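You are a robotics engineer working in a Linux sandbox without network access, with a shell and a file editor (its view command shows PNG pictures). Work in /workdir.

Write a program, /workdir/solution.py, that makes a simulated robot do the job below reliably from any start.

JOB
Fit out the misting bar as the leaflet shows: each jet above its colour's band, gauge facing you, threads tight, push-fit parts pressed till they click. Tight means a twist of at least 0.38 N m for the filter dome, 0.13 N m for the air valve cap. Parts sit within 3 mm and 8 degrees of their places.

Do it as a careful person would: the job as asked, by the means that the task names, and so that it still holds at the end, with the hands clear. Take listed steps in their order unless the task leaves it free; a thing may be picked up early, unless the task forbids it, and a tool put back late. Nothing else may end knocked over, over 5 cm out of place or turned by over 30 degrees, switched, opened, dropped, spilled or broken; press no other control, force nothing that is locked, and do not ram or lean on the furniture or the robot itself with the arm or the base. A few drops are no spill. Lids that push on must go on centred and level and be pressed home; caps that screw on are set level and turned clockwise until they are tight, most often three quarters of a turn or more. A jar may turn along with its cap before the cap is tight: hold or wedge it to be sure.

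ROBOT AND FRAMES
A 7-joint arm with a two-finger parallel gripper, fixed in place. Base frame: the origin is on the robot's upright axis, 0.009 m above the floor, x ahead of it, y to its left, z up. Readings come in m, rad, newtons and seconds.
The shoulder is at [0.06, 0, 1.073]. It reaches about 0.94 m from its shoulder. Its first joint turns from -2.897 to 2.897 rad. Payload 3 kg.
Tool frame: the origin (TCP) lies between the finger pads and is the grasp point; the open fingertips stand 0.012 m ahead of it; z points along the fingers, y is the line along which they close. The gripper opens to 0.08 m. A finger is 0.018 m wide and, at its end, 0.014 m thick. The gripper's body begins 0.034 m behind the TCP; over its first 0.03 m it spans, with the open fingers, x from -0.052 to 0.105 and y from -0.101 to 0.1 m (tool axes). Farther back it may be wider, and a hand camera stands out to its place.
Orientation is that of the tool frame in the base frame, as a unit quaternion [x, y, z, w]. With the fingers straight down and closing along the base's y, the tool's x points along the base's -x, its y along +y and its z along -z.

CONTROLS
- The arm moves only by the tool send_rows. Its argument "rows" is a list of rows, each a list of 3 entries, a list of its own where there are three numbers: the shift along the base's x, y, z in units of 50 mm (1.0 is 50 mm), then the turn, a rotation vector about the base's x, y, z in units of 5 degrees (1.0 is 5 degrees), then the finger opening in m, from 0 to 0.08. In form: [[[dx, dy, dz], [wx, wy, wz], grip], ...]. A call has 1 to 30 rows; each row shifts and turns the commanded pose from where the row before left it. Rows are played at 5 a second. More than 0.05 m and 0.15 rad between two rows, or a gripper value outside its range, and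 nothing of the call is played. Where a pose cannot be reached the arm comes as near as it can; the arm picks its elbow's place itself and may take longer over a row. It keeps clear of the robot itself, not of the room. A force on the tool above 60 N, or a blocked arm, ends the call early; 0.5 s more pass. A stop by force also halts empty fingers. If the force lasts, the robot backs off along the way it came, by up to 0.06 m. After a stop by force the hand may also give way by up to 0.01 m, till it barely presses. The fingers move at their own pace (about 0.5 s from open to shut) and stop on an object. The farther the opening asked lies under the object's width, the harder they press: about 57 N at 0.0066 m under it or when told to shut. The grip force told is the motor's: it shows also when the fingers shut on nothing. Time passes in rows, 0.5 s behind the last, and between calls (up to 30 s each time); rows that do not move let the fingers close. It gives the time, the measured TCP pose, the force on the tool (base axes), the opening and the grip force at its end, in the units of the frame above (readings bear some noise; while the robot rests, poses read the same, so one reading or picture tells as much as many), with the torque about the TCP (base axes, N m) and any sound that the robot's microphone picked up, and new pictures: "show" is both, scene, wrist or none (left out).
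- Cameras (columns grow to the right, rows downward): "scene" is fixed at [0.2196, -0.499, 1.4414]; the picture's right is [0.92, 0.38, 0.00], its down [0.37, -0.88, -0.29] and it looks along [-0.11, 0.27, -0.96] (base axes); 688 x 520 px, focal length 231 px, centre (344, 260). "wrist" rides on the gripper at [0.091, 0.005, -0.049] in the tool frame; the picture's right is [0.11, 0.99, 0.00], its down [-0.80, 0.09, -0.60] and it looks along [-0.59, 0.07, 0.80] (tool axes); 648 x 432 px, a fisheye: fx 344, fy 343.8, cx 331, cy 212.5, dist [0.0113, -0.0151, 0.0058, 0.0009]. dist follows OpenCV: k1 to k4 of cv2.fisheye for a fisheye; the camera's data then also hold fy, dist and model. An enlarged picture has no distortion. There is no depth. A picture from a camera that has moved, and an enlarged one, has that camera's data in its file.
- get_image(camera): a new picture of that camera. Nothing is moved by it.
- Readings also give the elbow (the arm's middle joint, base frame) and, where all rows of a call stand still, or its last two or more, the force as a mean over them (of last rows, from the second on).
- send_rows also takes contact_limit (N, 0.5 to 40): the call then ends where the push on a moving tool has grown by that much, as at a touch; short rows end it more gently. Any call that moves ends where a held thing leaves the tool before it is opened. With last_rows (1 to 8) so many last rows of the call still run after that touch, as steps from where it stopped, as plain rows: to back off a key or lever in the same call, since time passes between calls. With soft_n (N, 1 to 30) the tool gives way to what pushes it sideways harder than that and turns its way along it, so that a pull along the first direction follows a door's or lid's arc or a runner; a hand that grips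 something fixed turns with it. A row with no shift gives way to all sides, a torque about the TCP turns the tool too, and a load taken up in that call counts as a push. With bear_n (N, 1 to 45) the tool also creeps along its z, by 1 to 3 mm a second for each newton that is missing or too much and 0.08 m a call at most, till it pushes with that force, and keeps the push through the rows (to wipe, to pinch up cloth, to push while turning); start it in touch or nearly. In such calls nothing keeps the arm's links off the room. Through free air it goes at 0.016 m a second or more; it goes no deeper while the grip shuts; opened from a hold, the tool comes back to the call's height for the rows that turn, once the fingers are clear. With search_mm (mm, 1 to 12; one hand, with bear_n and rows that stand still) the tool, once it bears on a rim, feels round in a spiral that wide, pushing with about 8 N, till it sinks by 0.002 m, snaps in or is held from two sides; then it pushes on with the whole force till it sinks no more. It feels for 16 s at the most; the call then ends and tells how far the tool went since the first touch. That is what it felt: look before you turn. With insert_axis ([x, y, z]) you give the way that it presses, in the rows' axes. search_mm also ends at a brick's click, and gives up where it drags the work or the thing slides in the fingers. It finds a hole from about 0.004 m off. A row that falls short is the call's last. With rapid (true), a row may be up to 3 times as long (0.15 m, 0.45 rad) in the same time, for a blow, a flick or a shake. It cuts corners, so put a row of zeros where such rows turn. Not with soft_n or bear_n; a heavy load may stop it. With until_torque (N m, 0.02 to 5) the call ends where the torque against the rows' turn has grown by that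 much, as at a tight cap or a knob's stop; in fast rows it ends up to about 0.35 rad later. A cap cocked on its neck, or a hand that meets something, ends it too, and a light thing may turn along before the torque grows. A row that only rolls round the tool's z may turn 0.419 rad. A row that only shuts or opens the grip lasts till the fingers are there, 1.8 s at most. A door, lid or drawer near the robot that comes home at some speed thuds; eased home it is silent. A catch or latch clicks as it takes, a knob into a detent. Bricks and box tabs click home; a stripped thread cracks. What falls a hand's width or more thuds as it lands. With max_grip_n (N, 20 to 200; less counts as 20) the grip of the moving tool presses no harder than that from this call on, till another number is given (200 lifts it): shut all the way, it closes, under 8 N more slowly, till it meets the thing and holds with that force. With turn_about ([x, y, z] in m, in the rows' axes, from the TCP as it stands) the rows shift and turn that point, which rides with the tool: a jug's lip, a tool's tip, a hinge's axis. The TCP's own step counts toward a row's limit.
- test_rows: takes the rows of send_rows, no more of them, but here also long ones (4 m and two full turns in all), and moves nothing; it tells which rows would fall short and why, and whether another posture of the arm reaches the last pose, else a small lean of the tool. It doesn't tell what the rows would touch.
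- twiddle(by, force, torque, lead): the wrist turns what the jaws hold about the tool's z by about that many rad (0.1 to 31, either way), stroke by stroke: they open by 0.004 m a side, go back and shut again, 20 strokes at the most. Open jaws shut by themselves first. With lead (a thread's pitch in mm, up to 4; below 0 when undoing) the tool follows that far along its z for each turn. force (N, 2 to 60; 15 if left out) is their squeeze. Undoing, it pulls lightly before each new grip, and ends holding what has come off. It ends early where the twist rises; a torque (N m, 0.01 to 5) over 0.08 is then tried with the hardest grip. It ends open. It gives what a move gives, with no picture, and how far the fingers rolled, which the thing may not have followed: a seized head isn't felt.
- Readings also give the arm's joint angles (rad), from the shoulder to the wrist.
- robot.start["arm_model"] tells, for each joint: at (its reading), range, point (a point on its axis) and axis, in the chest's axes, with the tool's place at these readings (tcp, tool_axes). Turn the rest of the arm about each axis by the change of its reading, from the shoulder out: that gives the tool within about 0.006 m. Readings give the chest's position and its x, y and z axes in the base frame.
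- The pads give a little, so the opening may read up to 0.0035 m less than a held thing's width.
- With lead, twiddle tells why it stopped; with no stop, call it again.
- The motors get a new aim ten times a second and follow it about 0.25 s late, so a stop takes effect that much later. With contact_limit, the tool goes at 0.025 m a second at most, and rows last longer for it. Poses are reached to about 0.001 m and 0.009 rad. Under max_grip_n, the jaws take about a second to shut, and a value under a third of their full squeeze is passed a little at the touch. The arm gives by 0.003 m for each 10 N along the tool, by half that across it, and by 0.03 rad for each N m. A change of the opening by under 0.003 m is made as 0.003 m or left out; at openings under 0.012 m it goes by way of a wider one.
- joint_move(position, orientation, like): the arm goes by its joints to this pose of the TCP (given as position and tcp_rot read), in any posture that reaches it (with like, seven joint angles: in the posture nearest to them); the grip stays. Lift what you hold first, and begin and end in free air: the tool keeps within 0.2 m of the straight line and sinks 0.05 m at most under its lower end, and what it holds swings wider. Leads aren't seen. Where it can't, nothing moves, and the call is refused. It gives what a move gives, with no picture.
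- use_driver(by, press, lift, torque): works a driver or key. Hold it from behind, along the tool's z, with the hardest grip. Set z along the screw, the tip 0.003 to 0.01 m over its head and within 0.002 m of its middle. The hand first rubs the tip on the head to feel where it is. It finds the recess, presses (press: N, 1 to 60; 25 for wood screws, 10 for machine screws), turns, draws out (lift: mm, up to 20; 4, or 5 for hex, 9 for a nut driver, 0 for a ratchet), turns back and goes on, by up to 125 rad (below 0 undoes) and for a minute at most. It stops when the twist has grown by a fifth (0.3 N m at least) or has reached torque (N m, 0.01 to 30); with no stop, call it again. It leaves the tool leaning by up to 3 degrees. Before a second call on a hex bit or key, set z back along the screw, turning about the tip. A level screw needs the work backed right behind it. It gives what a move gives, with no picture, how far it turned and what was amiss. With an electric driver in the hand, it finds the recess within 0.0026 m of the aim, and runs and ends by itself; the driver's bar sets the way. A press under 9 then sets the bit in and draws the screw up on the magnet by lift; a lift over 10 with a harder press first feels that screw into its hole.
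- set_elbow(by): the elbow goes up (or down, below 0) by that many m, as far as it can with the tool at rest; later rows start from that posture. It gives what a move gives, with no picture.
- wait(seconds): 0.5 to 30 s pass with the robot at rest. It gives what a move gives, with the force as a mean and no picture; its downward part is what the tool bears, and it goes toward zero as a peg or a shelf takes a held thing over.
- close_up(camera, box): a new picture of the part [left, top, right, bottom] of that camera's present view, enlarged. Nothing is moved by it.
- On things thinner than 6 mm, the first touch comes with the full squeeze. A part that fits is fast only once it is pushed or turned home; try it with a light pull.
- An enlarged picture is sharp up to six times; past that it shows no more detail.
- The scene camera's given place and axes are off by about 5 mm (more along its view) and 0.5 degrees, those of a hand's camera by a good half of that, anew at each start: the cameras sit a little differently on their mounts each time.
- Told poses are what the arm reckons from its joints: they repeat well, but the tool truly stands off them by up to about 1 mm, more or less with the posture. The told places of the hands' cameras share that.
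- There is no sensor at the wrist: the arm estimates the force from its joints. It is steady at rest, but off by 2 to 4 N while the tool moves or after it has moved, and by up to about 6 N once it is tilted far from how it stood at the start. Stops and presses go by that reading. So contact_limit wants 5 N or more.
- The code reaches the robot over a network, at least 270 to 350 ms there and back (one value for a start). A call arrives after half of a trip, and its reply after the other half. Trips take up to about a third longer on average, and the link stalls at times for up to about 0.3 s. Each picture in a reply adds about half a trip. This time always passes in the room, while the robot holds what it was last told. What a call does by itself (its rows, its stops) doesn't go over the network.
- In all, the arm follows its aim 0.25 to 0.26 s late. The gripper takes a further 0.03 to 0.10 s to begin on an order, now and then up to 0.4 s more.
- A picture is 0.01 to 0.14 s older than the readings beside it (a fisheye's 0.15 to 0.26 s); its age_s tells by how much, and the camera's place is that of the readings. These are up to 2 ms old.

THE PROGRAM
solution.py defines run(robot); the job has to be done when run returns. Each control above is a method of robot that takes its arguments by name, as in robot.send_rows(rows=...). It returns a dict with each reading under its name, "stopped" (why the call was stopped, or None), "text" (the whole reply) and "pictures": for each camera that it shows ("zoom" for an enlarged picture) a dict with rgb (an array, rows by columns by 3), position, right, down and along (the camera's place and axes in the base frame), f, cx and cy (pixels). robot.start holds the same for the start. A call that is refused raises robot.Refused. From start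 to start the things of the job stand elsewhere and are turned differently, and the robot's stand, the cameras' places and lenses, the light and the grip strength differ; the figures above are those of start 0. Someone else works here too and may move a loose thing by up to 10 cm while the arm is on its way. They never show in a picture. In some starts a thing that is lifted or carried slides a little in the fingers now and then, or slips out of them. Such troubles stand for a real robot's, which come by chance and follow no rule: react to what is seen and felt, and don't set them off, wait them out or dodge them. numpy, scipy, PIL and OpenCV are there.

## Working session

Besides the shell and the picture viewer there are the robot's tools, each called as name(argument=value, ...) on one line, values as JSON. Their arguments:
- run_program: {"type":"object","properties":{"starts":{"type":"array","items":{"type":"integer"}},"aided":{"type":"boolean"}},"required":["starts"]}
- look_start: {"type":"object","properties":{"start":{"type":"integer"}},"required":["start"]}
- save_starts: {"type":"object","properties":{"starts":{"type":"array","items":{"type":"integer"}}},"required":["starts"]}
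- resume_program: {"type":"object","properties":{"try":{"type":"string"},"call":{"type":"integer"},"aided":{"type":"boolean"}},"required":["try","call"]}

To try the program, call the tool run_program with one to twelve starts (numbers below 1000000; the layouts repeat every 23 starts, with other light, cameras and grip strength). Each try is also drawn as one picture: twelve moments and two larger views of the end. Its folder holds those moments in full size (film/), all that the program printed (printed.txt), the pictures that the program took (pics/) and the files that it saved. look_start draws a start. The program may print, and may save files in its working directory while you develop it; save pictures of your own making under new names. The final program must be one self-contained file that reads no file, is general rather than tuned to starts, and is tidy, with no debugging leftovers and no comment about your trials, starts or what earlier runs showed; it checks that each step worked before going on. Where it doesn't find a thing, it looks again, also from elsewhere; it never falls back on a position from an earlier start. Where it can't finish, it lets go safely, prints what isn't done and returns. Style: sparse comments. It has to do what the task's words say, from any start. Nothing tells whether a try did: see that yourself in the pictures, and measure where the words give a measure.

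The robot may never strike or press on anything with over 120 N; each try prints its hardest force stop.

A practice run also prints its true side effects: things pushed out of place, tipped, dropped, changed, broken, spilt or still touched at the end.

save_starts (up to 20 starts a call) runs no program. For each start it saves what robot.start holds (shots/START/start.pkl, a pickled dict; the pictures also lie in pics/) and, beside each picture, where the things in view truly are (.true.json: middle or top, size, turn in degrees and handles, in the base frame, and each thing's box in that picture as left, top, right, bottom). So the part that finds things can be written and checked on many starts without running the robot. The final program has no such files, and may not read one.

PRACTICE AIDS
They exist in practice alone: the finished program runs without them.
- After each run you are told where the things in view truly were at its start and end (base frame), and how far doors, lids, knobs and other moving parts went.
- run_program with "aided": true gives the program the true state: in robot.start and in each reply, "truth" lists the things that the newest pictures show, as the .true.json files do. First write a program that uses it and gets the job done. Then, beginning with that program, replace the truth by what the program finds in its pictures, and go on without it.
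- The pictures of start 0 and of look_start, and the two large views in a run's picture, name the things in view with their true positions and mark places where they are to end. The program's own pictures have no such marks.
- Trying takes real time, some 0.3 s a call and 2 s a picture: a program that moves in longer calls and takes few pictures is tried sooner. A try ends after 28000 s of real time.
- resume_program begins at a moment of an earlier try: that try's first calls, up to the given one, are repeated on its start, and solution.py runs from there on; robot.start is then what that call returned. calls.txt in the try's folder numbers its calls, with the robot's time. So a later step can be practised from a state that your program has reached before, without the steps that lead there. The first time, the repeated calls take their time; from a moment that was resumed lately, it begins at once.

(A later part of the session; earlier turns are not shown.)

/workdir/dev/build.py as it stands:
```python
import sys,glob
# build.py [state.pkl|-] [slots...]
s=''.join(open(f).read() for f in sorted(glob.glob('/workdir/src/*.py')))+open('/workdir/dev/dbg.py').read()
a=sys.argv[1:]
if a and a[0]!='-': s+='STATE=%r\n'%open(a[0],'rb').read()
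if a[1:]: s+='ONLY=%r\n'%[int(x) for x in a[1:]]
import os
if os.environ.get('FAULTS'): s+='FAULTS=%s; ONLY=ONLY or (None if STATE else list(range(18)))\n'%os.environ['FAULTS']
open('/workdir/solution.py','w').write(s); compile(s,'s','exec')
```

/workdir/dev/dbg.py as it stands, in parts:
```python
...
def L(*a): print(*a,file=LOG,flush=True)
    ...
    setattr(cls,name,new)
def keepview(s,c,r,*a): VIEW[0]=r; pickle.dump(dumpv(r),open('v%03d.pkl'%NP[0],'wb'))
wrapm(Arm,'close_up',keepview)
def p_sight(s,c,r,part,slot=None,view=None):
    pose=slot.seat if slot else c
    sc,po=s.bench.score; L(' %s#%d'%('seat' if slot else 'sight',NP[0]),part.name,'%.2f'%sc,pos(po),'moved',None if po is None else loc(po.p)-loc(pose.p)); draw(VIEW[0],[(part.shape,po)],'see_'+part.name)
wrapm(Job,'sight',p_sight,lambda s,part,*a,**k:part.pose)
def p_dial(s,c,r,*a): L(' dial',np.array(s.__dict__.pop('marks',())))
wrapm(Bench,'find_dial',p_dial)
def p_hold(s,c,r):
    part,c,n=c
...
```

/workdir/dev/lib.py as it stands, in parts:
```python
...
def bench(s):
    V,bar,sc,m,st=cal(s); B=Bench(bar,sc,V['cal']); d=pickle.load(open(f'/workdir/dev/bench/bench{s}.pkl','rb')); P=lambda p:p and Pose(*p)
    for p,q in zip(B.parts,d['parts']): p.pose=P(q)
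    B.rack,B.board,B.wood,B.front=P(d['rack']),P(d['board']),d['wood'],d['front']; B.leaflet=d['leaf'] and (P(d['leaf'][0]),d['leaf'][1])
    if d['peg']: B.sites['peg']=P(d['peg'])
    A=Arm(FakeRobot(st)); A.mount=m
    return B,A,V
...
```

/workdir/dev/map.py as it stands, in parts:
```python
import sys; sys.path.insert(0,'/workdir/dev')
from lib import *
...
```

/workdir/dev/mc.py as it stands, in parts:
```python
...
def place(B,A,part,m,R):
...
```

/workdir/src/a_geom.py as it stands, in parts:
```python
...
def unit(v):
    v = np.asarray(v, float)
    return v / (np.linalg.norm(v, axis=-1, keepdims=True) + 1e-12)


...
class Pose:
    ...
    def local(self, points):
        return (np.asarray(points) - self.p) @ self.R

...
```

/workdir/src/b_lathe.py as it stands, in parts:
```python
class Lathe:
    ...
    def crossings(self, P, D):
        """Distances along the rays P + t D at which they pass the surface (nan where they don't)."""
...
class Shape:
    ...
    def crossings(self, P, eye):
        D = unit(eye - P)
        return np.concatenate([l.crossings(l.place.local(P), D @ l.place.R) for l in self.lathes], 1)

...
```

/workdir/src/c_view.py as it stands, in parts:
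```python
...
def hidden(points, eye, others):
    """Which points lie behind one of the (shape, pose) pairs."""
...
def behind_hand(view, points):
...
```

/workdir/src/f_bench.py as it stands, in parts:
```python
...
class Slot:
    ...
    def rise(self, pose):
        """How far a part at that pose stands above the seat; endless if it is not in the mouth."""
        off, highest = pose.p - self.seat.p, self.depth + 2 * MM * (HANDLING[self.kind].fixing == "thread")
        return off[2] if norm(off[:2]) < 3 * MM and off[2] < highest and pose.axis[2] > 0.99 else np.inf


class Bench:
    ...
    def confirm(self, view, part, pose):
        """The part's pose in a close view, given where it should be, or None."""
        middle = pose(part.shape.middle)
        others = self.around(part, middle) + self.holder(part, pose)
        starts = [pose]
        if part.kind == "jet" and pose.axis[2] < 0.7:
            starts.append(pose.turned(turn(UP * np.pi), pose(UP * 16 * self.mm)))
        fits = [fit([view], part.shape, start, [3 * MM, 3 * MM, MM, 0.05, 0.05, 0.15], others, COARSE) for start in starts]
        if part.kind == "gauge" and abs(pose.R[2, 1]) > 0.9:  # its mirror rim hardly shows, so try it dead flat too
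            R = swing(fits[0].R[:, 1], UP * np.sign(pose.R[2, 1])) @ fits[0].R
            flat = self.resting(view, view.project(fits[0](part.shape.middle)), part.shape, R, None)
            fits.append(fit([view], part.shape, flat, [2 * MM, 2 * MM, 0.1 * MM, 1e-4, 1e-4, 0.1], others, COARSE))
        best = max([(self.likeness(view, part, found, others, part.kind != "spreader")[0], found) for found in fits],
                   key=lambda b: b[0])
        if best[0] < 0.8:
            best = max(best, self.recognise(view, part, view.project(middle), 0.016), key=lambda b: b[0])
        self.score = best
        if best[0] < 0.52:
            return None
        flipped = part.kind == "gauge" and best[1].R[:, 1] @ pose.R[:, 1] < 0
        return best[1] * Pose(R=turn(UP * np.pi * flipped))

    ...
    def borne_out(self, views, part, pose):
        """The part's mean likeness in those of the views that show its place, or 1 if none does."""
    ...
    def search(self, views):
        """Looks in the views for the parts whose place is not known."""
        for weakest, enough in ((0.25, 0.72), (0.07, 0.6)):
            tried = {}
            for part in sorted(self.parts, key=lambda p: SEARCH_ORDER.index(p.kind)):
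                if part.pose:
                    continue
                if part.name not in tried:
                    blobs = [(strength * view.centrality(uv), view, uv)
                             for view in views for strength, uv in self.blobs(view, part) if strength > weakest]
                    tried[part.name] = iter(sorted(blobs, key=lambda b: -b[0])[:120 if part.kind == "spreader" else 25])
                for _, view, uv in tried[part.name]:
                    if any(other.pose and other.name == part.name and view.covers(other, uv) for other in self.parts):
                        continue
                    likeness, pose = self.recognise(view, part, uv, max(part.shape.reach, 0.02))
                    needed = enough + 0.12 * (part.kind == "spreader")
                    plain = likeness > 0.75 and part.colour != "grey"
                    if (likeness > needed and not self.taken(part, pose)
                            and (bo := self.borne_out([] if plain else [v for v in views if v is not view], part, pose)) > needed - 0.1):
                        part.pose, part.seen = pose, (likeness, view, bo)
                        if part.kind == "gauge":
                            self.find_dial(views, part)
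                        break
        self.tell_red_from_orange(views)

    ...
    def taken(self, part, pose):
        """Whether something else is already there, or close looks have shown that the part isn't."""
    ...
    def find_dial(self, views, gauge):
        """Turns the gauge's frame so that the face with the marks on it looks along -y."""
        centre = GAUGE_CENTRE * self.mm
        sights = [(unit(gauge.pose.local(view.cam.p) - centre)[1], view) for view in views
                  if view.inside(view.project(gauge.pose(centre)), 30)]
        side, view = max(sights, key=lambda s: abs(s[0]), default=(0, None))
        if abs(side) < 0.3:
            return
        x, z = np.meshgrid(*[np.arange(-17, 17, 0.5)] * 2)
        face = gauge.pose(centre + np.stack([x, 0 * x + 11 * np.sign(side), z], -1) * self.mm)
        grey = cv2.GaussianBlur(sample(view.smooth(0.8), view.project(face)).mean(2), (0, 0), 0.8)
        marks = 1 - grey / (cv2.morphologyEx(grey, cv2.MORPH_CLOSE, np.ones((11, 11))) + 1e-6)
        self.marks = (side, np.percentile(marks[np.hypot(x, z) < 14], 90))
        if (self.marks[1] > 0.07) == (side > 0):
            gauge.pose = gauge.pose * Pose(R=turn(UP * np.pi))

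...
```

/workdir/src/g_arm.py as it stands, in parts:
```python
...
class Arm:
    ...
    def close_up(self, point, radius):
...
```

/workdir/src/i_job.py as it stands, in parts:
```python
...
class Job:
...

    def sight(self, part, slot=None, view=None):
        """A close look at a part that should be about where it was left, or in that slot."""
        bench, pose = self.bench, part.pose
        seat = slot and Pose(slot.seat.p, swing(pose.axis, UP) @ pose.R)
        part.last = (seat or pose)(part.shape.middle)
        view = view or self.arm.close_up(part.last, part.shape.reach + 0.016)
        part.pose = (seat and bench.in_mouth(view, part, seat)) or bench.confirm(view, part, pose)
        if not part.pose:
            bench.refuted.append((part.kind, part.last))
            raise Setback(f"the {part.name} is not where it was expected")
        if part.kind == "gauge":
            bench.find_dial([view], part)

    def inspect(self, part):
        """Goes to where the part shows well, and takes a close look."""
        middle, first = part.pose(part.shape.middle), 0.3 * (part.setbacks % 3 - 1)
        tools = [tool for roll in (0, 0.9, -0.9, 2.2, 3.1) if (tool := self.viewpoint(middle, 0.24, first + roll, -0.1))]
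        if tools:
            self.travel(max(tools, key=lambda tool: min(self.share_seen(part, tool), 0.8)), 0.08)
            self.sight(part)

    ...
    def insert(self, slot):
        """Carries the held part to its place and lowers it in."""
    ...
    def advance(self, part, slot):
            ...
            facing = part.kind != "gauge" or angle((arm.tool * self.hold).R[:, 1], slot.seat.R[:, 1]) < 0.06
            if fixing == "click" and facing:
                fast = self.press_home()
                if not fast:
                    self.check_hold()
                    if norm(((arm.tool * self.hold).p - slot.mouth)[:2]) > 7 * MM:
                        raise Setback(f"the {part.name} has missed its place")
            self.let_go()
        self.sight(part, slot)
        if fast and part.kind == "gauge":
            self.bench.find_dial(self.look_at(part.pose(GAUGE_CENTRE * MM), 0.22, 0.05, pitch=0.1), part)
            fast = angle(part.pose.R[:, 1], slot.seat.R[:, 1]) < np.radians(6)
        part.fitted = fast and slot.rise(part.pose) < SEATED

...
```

```bash
cd /workdir; python - <<'E'
import sys; sys.path.insert(0,'/workdir/dev'); from ed import sub
sub('i_job.py',('''        self.sight(part, slot)
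        if fast and part.kind == "gauge":
''','''        self.sight(part, slot)
        if fast and slot.rise(part.pose) == np.inf:
            self.inspect(part)
        if fast and part.kind == "gauge":
'''),('''    def sight(self, part, slot=None, view=None):''','''    def sight(self, part, slot=None):'''),('view = view or self.arm.close_up(part.last','view = self.arm.close_up(part.last'))
E
cat src/a_geom.py src/b_lathe.py src/c_view.py src/e_bar.py
```

```text
"""Fits out the misting bar: finds each part with the hand camera, stands it upright and seats it."""
import re
from collections import namedtuple
from functools import cached_property, lru_cache
from heapq import heapify, heappop, heappush
from itertools import islice, permutations, product

import cv2
import numpy as np
from scipy.optimize import least_squares
from scipy.spatial.transform import Rotation

MM = 0.001
EX, EY, UP = np.eye(3)


# ---------------------------------------------------------------- geometry

def unit(v):
    v = np.asarray(v, float)
    return v / (np.linalg.norm(v, axis=-1, keepdims=True) + 1e-12)


def norm(v):
    return float(np.linalg.norm(v))


def turn(rotvec):
    return cv2.Rodrigues(np.asarray(rotvec, float))[0]


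def rotvec(R):
    return Rotation.from_matrix(R).as_rotvec()


def angle(a, b):
    return float(np.arctan2(norm(np.cross(a, b)), np.dot(a, b)))


def swing(a, b):
    """The shortest rotation that takes direction a to direction b."""
    axis = np.cross(a, b)
    if norm(axis) < 1e-9:
        axis = np.cross(a, EX if abs(a[0]) < 0.9 else EY)
    return turn(unit(axis) * angle(a, b))


def heading(azimuth):
    return np.array([np.cos(azimuth), np.sin(azimuth), 0.0])


def azimuth(v):
    return float(np.arctan2(v[1], v[0]))


def wrap(a):
    return (a + np.pi) % (2 * np.pi) - np.pi


class Pose:
    def __init__(self, p=(0, 0, 0), R=None):
        self.p = np.array(p, float)
        self.R = np.eye(3) if R is None else np.array(R, float)

    def __mul__(self, other):
        return Pose(self.p + self.R @ other.p, self.R @ other.R)

    def __call__(self, points):
        return np.asarray(points) @ self.R.T + self.p

    @property
    def axis(self):
        return self.R[:, 2]

    def inv(self):
        return Pose(-self.p @ self.R, self.R.T)

    def local(self, points):
        return (np.asarray(points) - self.p) @ self.R

    def shifted(self, d):
        return Pose(self.p + d, self.R)

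    def turned(self, R, about):
        return Pose(about + R @ (self.p - about), R @ self.R)


class Lathe:
    """A turned solid. The profile is (radius, height) in mm, counter-clockwise round the material;
    creases are the corners that also show where they are not on the outline."""

    def __init__(self, profile, creases=(), place=None, scale=1.0):
        self.v = np.array(profile, float) * MM * scale
        self.creases = list(creases)
        place = place or Pose()
        self.place = Pose(place.p * scale, place.R)
        self.d = np.roll(self.v, -1, 0) - self.v
        self.n = unit(np.stack([self.d[:, 1], -self.d[:, 0]], 1))

    def crossings(self, P, D):
        """Distances along the rays P + t D at which they pass the surface (nan where they don't)."""
        (r0, h0), (dr, dh) = self.v.T, self.d.T
        flat = np.abs(dh) < 1e-6
        k = dr / np.where(flat, 1, dh)
        pz, dz = P[:, 2:], D[:, 2:]
        pp, pd, dd = [(a[:, :2] * b[:, :2]).sum(1, keepdims=True) for a, b in ((P, P), (P, D), (D, D))]
        rp = r0 + k * (pz - h0)
        a, b, c = dd - (k * dz) ** 2, pd - rp * k * dz, pp - rp ** 2
        with np.errstate(all="ignore"):
            root = np.sqrt(b * b - a * c)
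            hits = []
            for t in ((-b + root) / a, (-b - root) / a):
                u = (pz + t * dz - h0) / dh
                hits.append(np.where(~flat & (u >= 0) & (u <= 1), t, np.nan))
            t = (h0 - pz) / dz
            u = (np.sqrt(pp + 2 * t * pd + t * t * dd) - r0) / dr
            hits.append(np.where(flat & (u >= 0) & (u <= 1), t, np.nan))
        return np.concatenate(hits, 1)

    def edges(self, eye, step):
        """Points, tangents and outward normals of the edges that may show from eye."""
        er, phi = np.hypot(eye[0], eye[1]), azimuth(eye)
        rows = []
        for i, ((r, h), d, n) in enumerate(zip(self.v, self.d, self.n)):
            before = self.n[i - 1]
            if r > 0:
                t = np.linspace(-np.pi, np.pi, max(12, int(2 * np.pi * r / step)), endpoint=False)
                a, b = [m[0] * (er * np.cos(t) - r) + m[1] * (eye[2] - h) > 0 for m in (before, n)]
                convex = before[0] * n[1] - before[1] * n[0] > 0
                t = t[((a != b) & convex) | (a & b & (i in self.creases))]
                rows.append(np.column_stack([t, np.tile([r, h, 0, 0, 1, *unit(before + n), i], (len(t), 1))]))
            if abs(n[0]) > 1e-3 and max(r, r + d[0]) > 0:
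                cos = (r - n[1] * (eye[2] - h) / n[0]) / max(er, 1e-6)
                count = int(np.hypot(*d) / step + 0.5)
                if abs(cos) < 1 and count:
                    u = (np.arange(count) + 0.5) / count
                    for t in (np.arccos(cos), -np.arccos(cos)):
                        rows.append(np.column_stack([np.full(count, t), r + u * d[0], h + u * d[1],
                                                     np.tile([*unit(d), 0, *n], (count, 1)), i + u]))
        t, r, h, tr, th, around, nr, nh, where = np.concatenate(rows).T
        c, s = np.cos(t + phi), np.sin(t + phi)
        return (np.stack([r * c, r * s, h], 1), np.stack([tr * c - around * s, tr * s + around * c, th], 1),
                np.stack([nr * c, nr * s, nh], 1), where)

    def surface(self, step):
        points = []
        for v, d in zip(self.v, self.d):
            for u in np.arange(0, 1, step / max(np.hypot(*d), step)):
                r, h = v + u * d
                t = np.linspace(0, 2 * np.pi, int(2 * np.pi * r / step) + 1, endpoint=False)
                points.append(np.stack([r * np.cos(t), r * np.sin(t), np.full(len(t), h)], 1))
        return self.place(np.concatenate(points))


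class Shape:
    """One or more turned solids in one frame; z is the way up once fitted."""

    def __init__(self, *lathes):
        self.lathes = lathes
        self.points = np.concatenate([lathe.surface(3 * MM) for lathe in lathes])
        low, self.height = self.points[:, 2].min(), self.points[:, 2].max()
        self.middle = UP * (low + self.height) / 2
        self.radius = np.hypot(*self.points[:, :2].T).max()
        self.reach = np.linalg.norm(self.points - self.middle, axis=1).max()

    @cached_property
    def skin(self):
        return np.concatenate([lathe.surface(1.5 * MM) for lathe in self.lathes])

    def crossings(self, P, eye):
        D = unit(eye - P)
        return np.concatenate([l.crossings(l.place.local(P), D @ l.place.R) for l in self.lathes], 1)

    def edges(self, eye, step):
        """Visible edge points, their tangents and normals, and which of them lie on the outline."""
        found = []
        for k, lathe in enumerate(self.lathes):
            P, T, N, where = lathe.edges(lathe.place.local(eye), step)
            found.append((lathe.place(P), T @ lathe.place.R.T, N @ lathe.place.R.T, where + 100 * k))
        P, T, N, where = [np.concatenate(x) for x in zip(*found)]
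        t = self.crossings(P + N * 0.05 * MM, eye)
        seen = ~(t > 0).any(1)
        self.where = where[seen]
        return P[seen], T[seen], N[seen], ~(t[seen] < 0).any(1)


# ---------------------------------------------------------------- pictures

FINE = (2 * MM, 1.2 * MM, 0.7 * MM)
COARSE = (4 * MM,) + FINE


class View:
    """A picture with its camera. mount is the hand camera's correction (shift, turn) in tool axes."""

    def __init__(self, pic, tool=None, mount=None, opening=0.08):
        self.rgb = pic["rgb"]
        self.f = np.array([pic["f"], pic.get("fy", pic["f"])])
        self.c = np.array([pic["cx"], pic["cy"]])
        self.dist = np.array(pic["dist"]) if pic.get("model") == "fisheye" else None
        self.told = Pose(pic["position"], np.array([pic["right"], pic["down"], pic["along"]]).T)
        self.size = np.array(self.rgb.shape[1::-1])
        self.tool, self.opening, self.cam = tool, opening, self.told
        self.cache = {}
        if mount is not None:
            self.remount(mount)

    def remount(self, mount):
        R = self.tool.R
        self.cam = Pose(self.told.p + R @ mount[:3], turn(R @ mount[3:]) @ self.told.R)

    def bend(self, t):
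        return 1 + sum(k * t ** (2 * i + 2) for i, k in enumerate(self.dist))

    def project(self, points):
        d = self.cam.local(points)
        if self.dist is None:
            xy = d[..., :2] / np.maximum(d[..., 2:], 1e-4)
        else:
            r = np.linalg.norm(d[..., :2], axis=-1, keepdims=True) + 1e-12
            t = np.arctan2(r, d[..., 2:])
            xy = d[..., :2] / r * t * self.bend(np.minimum(t, 1.4))
        return xy * self.f + self.c - 0.5

    def ray(self, uv):
        xy = (np.asarray(uv, float) + 0.5 - self.c) / self.f
        z = np.ones_like(xy[..., :1])
        if self.dist is not None:
            t = r = np.linalg.norm(xy, axis=-1, keepdims=True) + 1e-12
            for _ in range(6):
                t = r / self.bend(t)
            xy, z = xy / r * np.sin(t), np.cos(t)
        return unit(np.concatenate([xy, z], -1) @ self.cam.R.T)

    def at_height(self, uv, z):
        d = self.ray(uv)
        return self.cam.p + d * (z - self.cam.p[2]) / np.minimum(d[..., 2:], -1e-3)

    def inside(self, uv, margin=0):
        return np.all((uv >= margin) & (uv <= self.size - 1 - margin), axis=-1)

    def centrality(self, uv):
        return 1 - 0.5 * np.abs(2 * uv / self.size - 1).max() ** 4

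    def covers(self, part, uv):
        middle = part.pose(part.shape.middle)
        return norm(self.project(middle) - uv) * self.pixel(middle) < part.shape.radius

    def pixel(self, point):
        """The size of a pixel at that point, in m."""
        return norm(point - self.cam.p) / self.f[0]

    def smooth(self, sigma):
        if sigma not in self.cache:
            self.cache[sigma] = cv2.GaussianBlur(self.rgb.astype(np.float32), (0, 0), sigma)
        return self.cache[sigma]


def sample(image, uv):
    uv = np.asarray(uv, np.float32)
    flat = uv.reshape(len(uv), -1, 2)
    out = cv2.remap(image, flat, None, cv2.INTER_LINEAR, borderMode=cv2.BORDER_REPLICATE)
    return out.reshape(uv.shape[:-1] + image.shape[2:])


def hidden(points, eye, others):
    """Which points lie behind one of the (shape, pose) pairs."""
    out = np.zeros(len(points), bool)
    for shape, pose in others:
        middle = pose(shape.middle) - eye
        near = np.linalg.norm(np.cross(unit(points - eye), middle), axis=1) < shape.reach
        if near.any():
            out[near] |= (shape.crossings(pose.local(points[near]), pose.local(eye)) > 0.3 * MM).any(1)
    return out


def behind_hand(view, points):
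    if view.tool is None or not len(points):
        return np.zeros(len(points), bool)
    eye, ends = view.tool.local(view.cam.p), view.tool.local(points)
    out = np.zeros(len(points), bool)
    near = unit(ends - eye)[:, 0] < -0.6
    rays = ends[near] - eye + 1e-12
    for low, high in hand_boxes(view.opening)[:SEEN_BOXES]:
        a, b = (low - 0.7 * MM - eye) / rays, (high + 0.7 * MM - eye) / rays
        out[near] |= np.maximum(np.minimum(a, b).max(1), 0) < np.minimum(np.maximum(a, b).min(1), 1)
    return out


class Match:
    """A shape's edges in one view, each with the strongest picture edges within reach (m) of it."""

    def __init__(self, view, shape, pose, reach, others=()):
        self.view = view
        self.pixel = view.pixel(pose(shape.middle))
        step = max(shape.reach / 28, 1.5 * self.pixel)
        P, T, N, outline = shape.edges(pose.local(view.cam.p), step)
        W = pose(P)
        uv = view.project(W)
        keep = view.inside(uv, 4) & ~behind_hand(view, W) & ~hidden(W, view.cam.p, others)
        self.where = shape.where[keep]
        self.share = keep.mean()
        self.P, self.outline, self.uv = P[keep], outline[keep], uv[keep]
        self.count = int(keep.sum())
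        if not self.count:
            return
        t = unit(view.project(pose(self.P + 1e-5 * T[keep])) - self.uv)
        n = t[:, ::-1] * [1, -1]
        self.n = n * np.sign(((view.project(pose(self.P + 1e-5 * N[keep])) - self.uv) * n).sum(1) + 1e-12)[:, None]
        span = max(reach / self.pixel, 3.5)
        blur = 0.8 if span < 14 else 1.5 if span < 40 else 3.0
        stride = blur * 0.6
        along = np.arange(-int(span / stride) - 2, int(span / stride) + 3) * stride
        line = self.uv[:, None] + along[:, None] * self.n[:, None]
        rgb = sum(sample(view.smooth(blur), line + k * 1.6 * blur * t[:, None]) for k in (-1, 0, 1)) / 3
        d = rgb[:, 2:] - rgb[:, :-2]
        grey = d.mean(2, keepdims=True)
        g = np.sqrt(grey[..., 0] ** 2 + 2 * ((d - grey) ** 2).sum(2))
        a, b, c = g[:, :-2], g[:, 1:-1], g[:, 2:]
        strength = np.where((b > a) & (b >= c), b / (rgb[:, 2:-2].mean(2) + 25), 0)
        best = np.argsort(-strength, 1)[:, :3]
        a, b, c, self.strength = [np.take_along_axis(x, best, 1) for x in (a, b, c, strength)]
        self.offset = along[2:-2][best] + stride * np.clip(0.5 * (a - c) / np.minimum(a - 2 * b + c, -1e-6), -1, 1)
        self.weight = (np.clip((self.strength - 0.012) / 0.05, 0, 1)
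                       * np.sqrt(self.strength / (self.strength[:, :1] + 1e-9)))

    def moved(self, pose):
        return ((self.view.project(pose(self.P)) - self.uv) * self.n).sum(1)

    def support(self, slack=0.35 * MM):
        width = max(slack / self.pixel, 0.8)
        return (np.sqrt(self.weight) * np.exp(-0.5 * (self.offset / width) ** 4)).max(1)


def align(scene, prior, reaches, others=()):
    """Finds the numbers x for which scene(x), a list of (view, shape, pose), lies on the pictures' edges."""
    prior = np.array(prior, float)
    x = np.zeros(len(prior))
    for reach in reaches:
        matches = [Match(view, shape, pose, reach, others) for view, shape, pose in scene(x)]
        used = [m for m in matches if m.count]
        if not used:
            break
        columns = []
        for nudge in np.diag(prior * 1e-3):
            columns.append(np.concatenate([m.moved(s[2]) for m, s in zip(matches, scene(x + nudge)) if m.count]) * 1e3)
        J = np.array(columns).T
        offset, weight = [np.concatenate([getattr(m, k) for m in used]) for k in ("offset", "weight")]
        pixel = np.concatenate([np.full(m.count, m.pixel) for m in used])
        step = np.zeros(len(x))
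        for narrow in (0.7, 0.5, 0.4, 0.3, 0.25, 0.2):
            sigma = np.maximum(reach * narrow / pixel, 0.7)
            w = weight * np.exp(-0.5 * ((offset - (J @ step)[:, None]) / sigma[:, None]) ** 2)
            w /= (w.sum(1, keepdims=True) + 0.15) * 4 * sigma[:, None] ** 2
            step = np.linalg.solve(J.T @ (J * w.sum(1)[:, None]) + np.eye(len(x)), J.T @ (w * offset).sum(1) - x / prior)
        x = x + step * prior
    return x


def fit(views, shape, pose, spread, others=(), reaches=FINE, axes=np.eye(3)):
    """The pose, shifted and turned onto the pictures' edges by about spread (m and rad along the axes)."""
    def moved(x):
        return pose.turned(turn(axes @ x[3:]), pose(shape.middle)).shifted(axes @ x[:3])

    return moved(align(lambda x: [(view, shape, moved(x)) for view in views], spread, reaches, others))


class Hunt:
    """Slides a shape's edges over a coarse crop of a view, up to radius (m) from a point."""

    def __init__(self, view, shape, point, radius, tint=None, others=()):
        self.view, self.shape, self.others = view, shape, others
        pixel = view.pixel(point)
        self.cell = max(min(shape.reach / 24, shape.radius / 9), pixel)
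        self.k = self.cell / pixel
        self.slide = int(radius / self.cell) + 1
        half = self.slide + int(1.9 * shape.reach / self.cell) + 4
        self.size = 2 * half + 1
        self.corner = view.project(point) - half * self.k
        uv = self.corner + np.stack(np.meshgrid(*[np.arange(self.size)] * 2), -1) * self.k
        rgb = sample(view.smooth(0.8 if self.k < 2.5 else 1.5 if self.k < 5 else 3.0), uv)
        seen = view.inside(uv, self.k).astype(np.float32)
        gy, gx = np.gradient(rgb, axis=(0, 1))
        ty, tx = np.gradient(tint(rgb).astype(np.float32)) if tint else (0 * seen, 0 * seen)
        level = rgb.mean(2) + 25
        turns = np.arange(16) * np.pi / 8
        slopes = []
        for a in turns[:8]:
            d = gx * np.float32(np.cos(a)) + gy * np.float32(np.sin(a))
            grey = d.mean(2, keepdims=True)
            slopes.append(np.sqrt(grey[..., 0] ** 2 + 2 * ((d - grey) ** 2).sum(2)) / level)
        edges = [np.maximum(slopes[i] - 1.5 * slopes[i - 4], 0) / (slopes[i] + 0.035) * seen for i in range(8)] * 2
        steps = [np.clip(-2.2 * (tx * np.cos(a) + ty * np.sin(a)), -0.3, 1) * seen for a in turns]
        outlines = [(e + s) / 2 for e, s in zip(edges, steps)] if tint else edges
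        self.maps = [cv2.GaussianBlur(m.astype(np.float32), (0, 0), 0.6) for m in edges + outlines]

    def best(self, pose):
        """The best score of the shape turned like pose, and the pixel of its middle there."""
        view, width = self.view, 2 * self.slide + 1
        P, T, N, outline = self.shape.edges(pose.local(view.cam.p), 1.6 * self.cell)
        uv = view.project(pose(P))
        n = (view.project(pose(P + 1e-5 * T)) - uv)[:, ::-1] * [1, -1]
        n *= np.sign(((view.project(pose(P + 1e-5 * N)) - uv) * n).sum(1) + 1e-18)[:, None]
        index = np.round(np.arctan2(n[:, 1], n[:, 0]) * 8 / np.pi).astype(int) % 16 + 16 * outline
        at = np.round((uv - self.corner) / self.k).astype(int) - self.slide
        keep = ((at >= 0) & (at + width <= self.size)).all(1)
        keep &= ~behind_hand(view, pose(P)) & ~hidden(pose(P), view.cam.p, self.others)
        total = np.zeros((width, width), np.float32)
        for (u, v), i in zip(at[keep], index[keep]):
            total += self.maps[i][v:v + width, u:u + width]
        _, score, _, spot = cv2.minMaxLoc(total)
        return (score / max(keep.sum(), 0.5 * len(keep)),
                view.project(pose(self.shape.middle)) + (np.array(spot) - self.slide) * self.k)


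def plan_view(view, frame, low, high, cell):
    """The picture as laid flat on the x-y plane of frame, and where it covers that plane."""
    x, y = np.meshgrid(np.arange(low[0], high[0], cell), np.arange(low[1], high[1], cell))
    points = frame(np.stack([x, y, 0 * x], -1))
    uv = view.project(points)
    seen = view.inside(uv, 1) & (unit(points - view.cam.p) @ view.cam.axis > 0.45)
    seen[seen] = ~behind_hand(view, points[seen])
    coarse = cell > 2.5 * (view.cam.p[2] - frame.p[2]) / view.f[0]
    return sample(view.smooth(1.5 if coarse else 0.8), uv), seen


def spot_bar(view):
    """The best match for the bar (a pale pipe with two black fittings on a grey plate): score and pose."""
    cell, low, high = 4 * MM, np.array([-0.9, 0.25]), (0.9, 1.0)
    best = (0.0, None)
    for yaw in np.radians(np.arange(0, 360, 2.5)):
        frame = Pose(UP * (BENCH_HEIGHT + 0.03), turn(UP * yaw))
        if not plan_view(view, frame, (-0.4, 0.45), (0.4, 0.9), 0.05)[1].any():
            continue
        rgb, seen = plan_view(view, frame, low, high, cell)
        light = np.log(rgb.mean(2) + 10)
        warm = np.log((rgb[..., 0] + 10) / (rgb[..., 2] + 10))
        for scale in (0.94, 1.0, 1.06):
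            def mean(image, x, y, length, width):
                dx, dy, w, h = np.round(np.array([x - 60, y, length / 2, width / 2]) * scale * MM / cell).astype(int)
                return np.roll(cv2.blur(image, (2 * w + 1, 2 * h + 1)), (-dy, -dx), (0, 1))

            pipe = np.minimum.reduce([mean(light, x, 0, 105, 14) for x in (-45, 67, 180)])
            side = (mean(light, 67, -28, 330, 10) + mean(light, 67, 28, 330, 10)) / 2
            head, valve = mean(light, -135, 0, 36, 36), mean(light, 260, 0, 18, 24)
            wood = mean(warm, 67, -85, 330, 40) - mean(warm, 67, 0, 330, 50)
            score = (np.clip(pipe - side + 0.1, 0, 0.6) * np.clip(pipe - head, 0, 1.5) * np.clip(pipe - valve, 0, 1.5)
                     * np.clip(side - head, 0, 0.4) * np.clip(wood, 0, 0.25) * 10
                     * mean(seen.astype(np.float32), 60, 0, 420, 60) ** 4)
            _, top, _, spot = cv2.minMaxLoc(score)
            if top > best[0]:
                x, y = low + np.array(spot) * cell
                best = (top, Pose(frame([x - 60 * MM * scale, y, -0.03]), frame.R))
    return best


def sight_ports(view, bar, scale, radius):
    """The ports that the view shows near their expected places: (view, place on the bar, pixel, distance)."""
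    shapes, found = make_shapes(1.0), []
    for name, x, top in [("port", x, PORT_TOP) for x in PORT_X] + [("gauge port", *FIXTURES["gauge port"])]:
        shape, place = shapes[name], np.array([x, 0, top]) * MM
        pose = Pose(view.cam.p + (bar(place * scale) - view.cam.p) / scale)
        if not view.inside(view.project(pose.p), 10 * MM / view.pixel(pose.p)):
            continue
        middle = pose(shape.middle)
        pose = pose.shifted(view.at_height(Hunt(view, shape, middle, radius).best(pose)[1], middle[2]) - middle)
        pose = pose.shifted(align(lambda d: [(view, shape, pose.shifted(d))], [0.015] * 3, FINE))
        match = Match(view, shape, pose, MM)
        if match.share > 0.8 and match.support().mean() > 0.55:
            found.append((view, place, view.project(pose.p), norm(pose.p - view.cam.p)))
    return found


def sight_notch(view):
    """The dark notch between the shut pads, as a sighting without a place on the bar."""
    point = view.tool(PAD_NOTCH)
    near = np.zeros(view.rgb.shape[:2], np.uint8)
    cv2.circle(near, [int(x) for x in view.project(point)], int(5 * MM / view.pixel(point)), 1, -1)
    darkest, _, spot, _ = cv2.minMaxLoc(view.smooth(3.0).mean(2) / (view.smooth(9.0).mean(2) + 2), near)
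    return [(view, None, np.array(spot), 0.1)] if darkest < 0.7 else []


def solve_bar(sightings, rough):
    """The bar's pose and size and the camera's mounting error that agree with the sightings, and their misses."""
    def bar_at(x):
        return Pose(rough.p + x[:3], turn(UP * x[3]) @ rough.R)

    def misses(x):
        rows = []
        for view, place, uv, distance in sightings:
            view.remount(x[5:])
            point = view.tool(PAD_NOTCH) if place is None else bar_at(x)(place * (1 + x[4]))
            depth = 0 if place is None else norm(point - view.cam.p) - distance * (1 + x[4])
            rows.append(np.append((view.project(point) - uv) * view.pixel(point), 0.1 * depth) / (distance / 0.2) ** 2)
        return np.array(rows)

    prior = np.array([0.03, 0.03, 0.012, 0.1, 0.05] + [0.004] * 3 + [0.006] * 3)
    x, weight = np.zeros(11), np.ones((len(sightings), 1))
    for slack in (8 * MM, 3 * MM, 1.5 * MM, MM, MM):
        x = least_squares(lambda x: np.append(misses(x) * weight / (0.2 * MM), x / prior), x, x_scale=prior).x
        weight = 1 / (1 + (misses(x) ** 2).sum(1, keepdims=True) / slack ** 2)
    return bar_at(x), 1 + x[4], x[5:], np.linalg.norm(misses(x), axis=1)
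```

```bash
cd /workdir; cp -r src /tmp/src_pre_tidy; python - <<'E'
import sys; sys.path.insert(0,'/workdir/dev'); from ed import sub
sub('b_lathe.py',('*unit(before + n), i]','*unit(before + n)]'),('(count, 1)), i + u]))','(count, 1))]))'),('nr, nh, where =','nr, nh ='),('nh], 1), where)','nh], 1))'),
('for k, lathe in enumerate(self.lathes):','for lathe in self.lathes:'),('P, T, N, where = lathe','P, T, N = lathe'),(', where + 100 * k))','))'),('P, T, N, where = [','P, T, N = ['),('        self.where = where[seen]\n',''),
('[l.crossings(l.place.local(P), D @ l.place.R) for l in self.lathes]','[lathe.crossings(lathe.place.local(P), D @ lathe.place.R) for lathe in self.lathes]'))
sub('c_view.py',('        self.where = shape.where[keep]\n',''),('tint=None, others=()):','tint=None):'),('self.view, self.shape, self.others = view, shape, others','self.view, self.shape = view, shape'),
('''        keep = ((at >= 0) & (at + width <= self.size)).all(1)
        keep &= ~behind_hand(view, pose(P)) & ~hidden(pose(P), view.cam.p, self.others)
''','''        keep = ((at >= 0) & (at + width <= self.size)).all(1) & ~behind_hand(view, pose(P))
'''))
s=open('src/f_bench.py').read().replace('        self.score = best\n','')
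open('src/f_bench.py','w').write(s)
sub('f_bench.py',('''                    plain = likeness > 0.75 and part.colour != "grey"
                    if (likeness > needed and not self.taken(part, pose)
                            and (bo := self.borne_out([] if plain else [v for v in views if v is not view], part, pose)) > needed - 0.1):
                        part.pose, part.seen = pose, (likeness, view, bo)
''','''                    witnesses = [] if likeness > 0.75 and part.colour != "grey" else [v for v in views if v is not view]
                    if likeness > needed and not self.taken(part, pose) and self.borne_out(witnesses, part, pose) > needed - 0.1:
                        part.pose = pose
'''),('''        self.marks = (side, np.percentile(marks[np.hypot(x, z) < 14], 90))
        if (self.marks[1] > 0.07) == (side > 0):
''','''        if (np.percentile(marks[np.hypot(x, z) < 14], 90) > 0.07) == (side > 0):
'''))
s=open('dev/dbg.py').read()
s=s.replace("def keepview(s,c,r,*a): VIEW[0]=r;","BEST=[(0,None)]\nwrapm(Bench,'likeness',lambda s,c,r,view,part,pose,*a:BEST.__setitem__(0,max(BEST[0],(r[0],pose),key=lambda b:b[0])))\ndef keepview(s,c,r,*a): BEST[0]=(0,None); VIEW[0]=r;")
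s=s.replace("sc,po=s.bench.score;","sc,po=BEST[0]; po=part.pose or po;")
s=s.replace("def p_dial(s,c,r,*a): L(' dial',np.array(s.__dict__.pop('marks',())))\nwrapm(Bench,'find_dial',p_dial)\n","")
open('dev/dbg.py','w').write(s)
E
grep -n "Hunt(" src/*.py; python -m pyflakes <(cat src/*.py) 2>&1 | head; python dev/build.py -; cat src/*.py | awk '{ if (length($0)>130) n++ } END {print n, NR}'
```

```text
src/e_bar.py:51:        pose = pose.shifted(view.at_height(Hunt(view, shape, middle, radius).best(pose)[1], middle[2]) - middle)
src/f_bench.py:191:        hunt = Hunt(view, shape, point, radius, None if part.colour == "grey" else self.tint(part.colour))
python3.13: No module named pyflakes
7 2108
```

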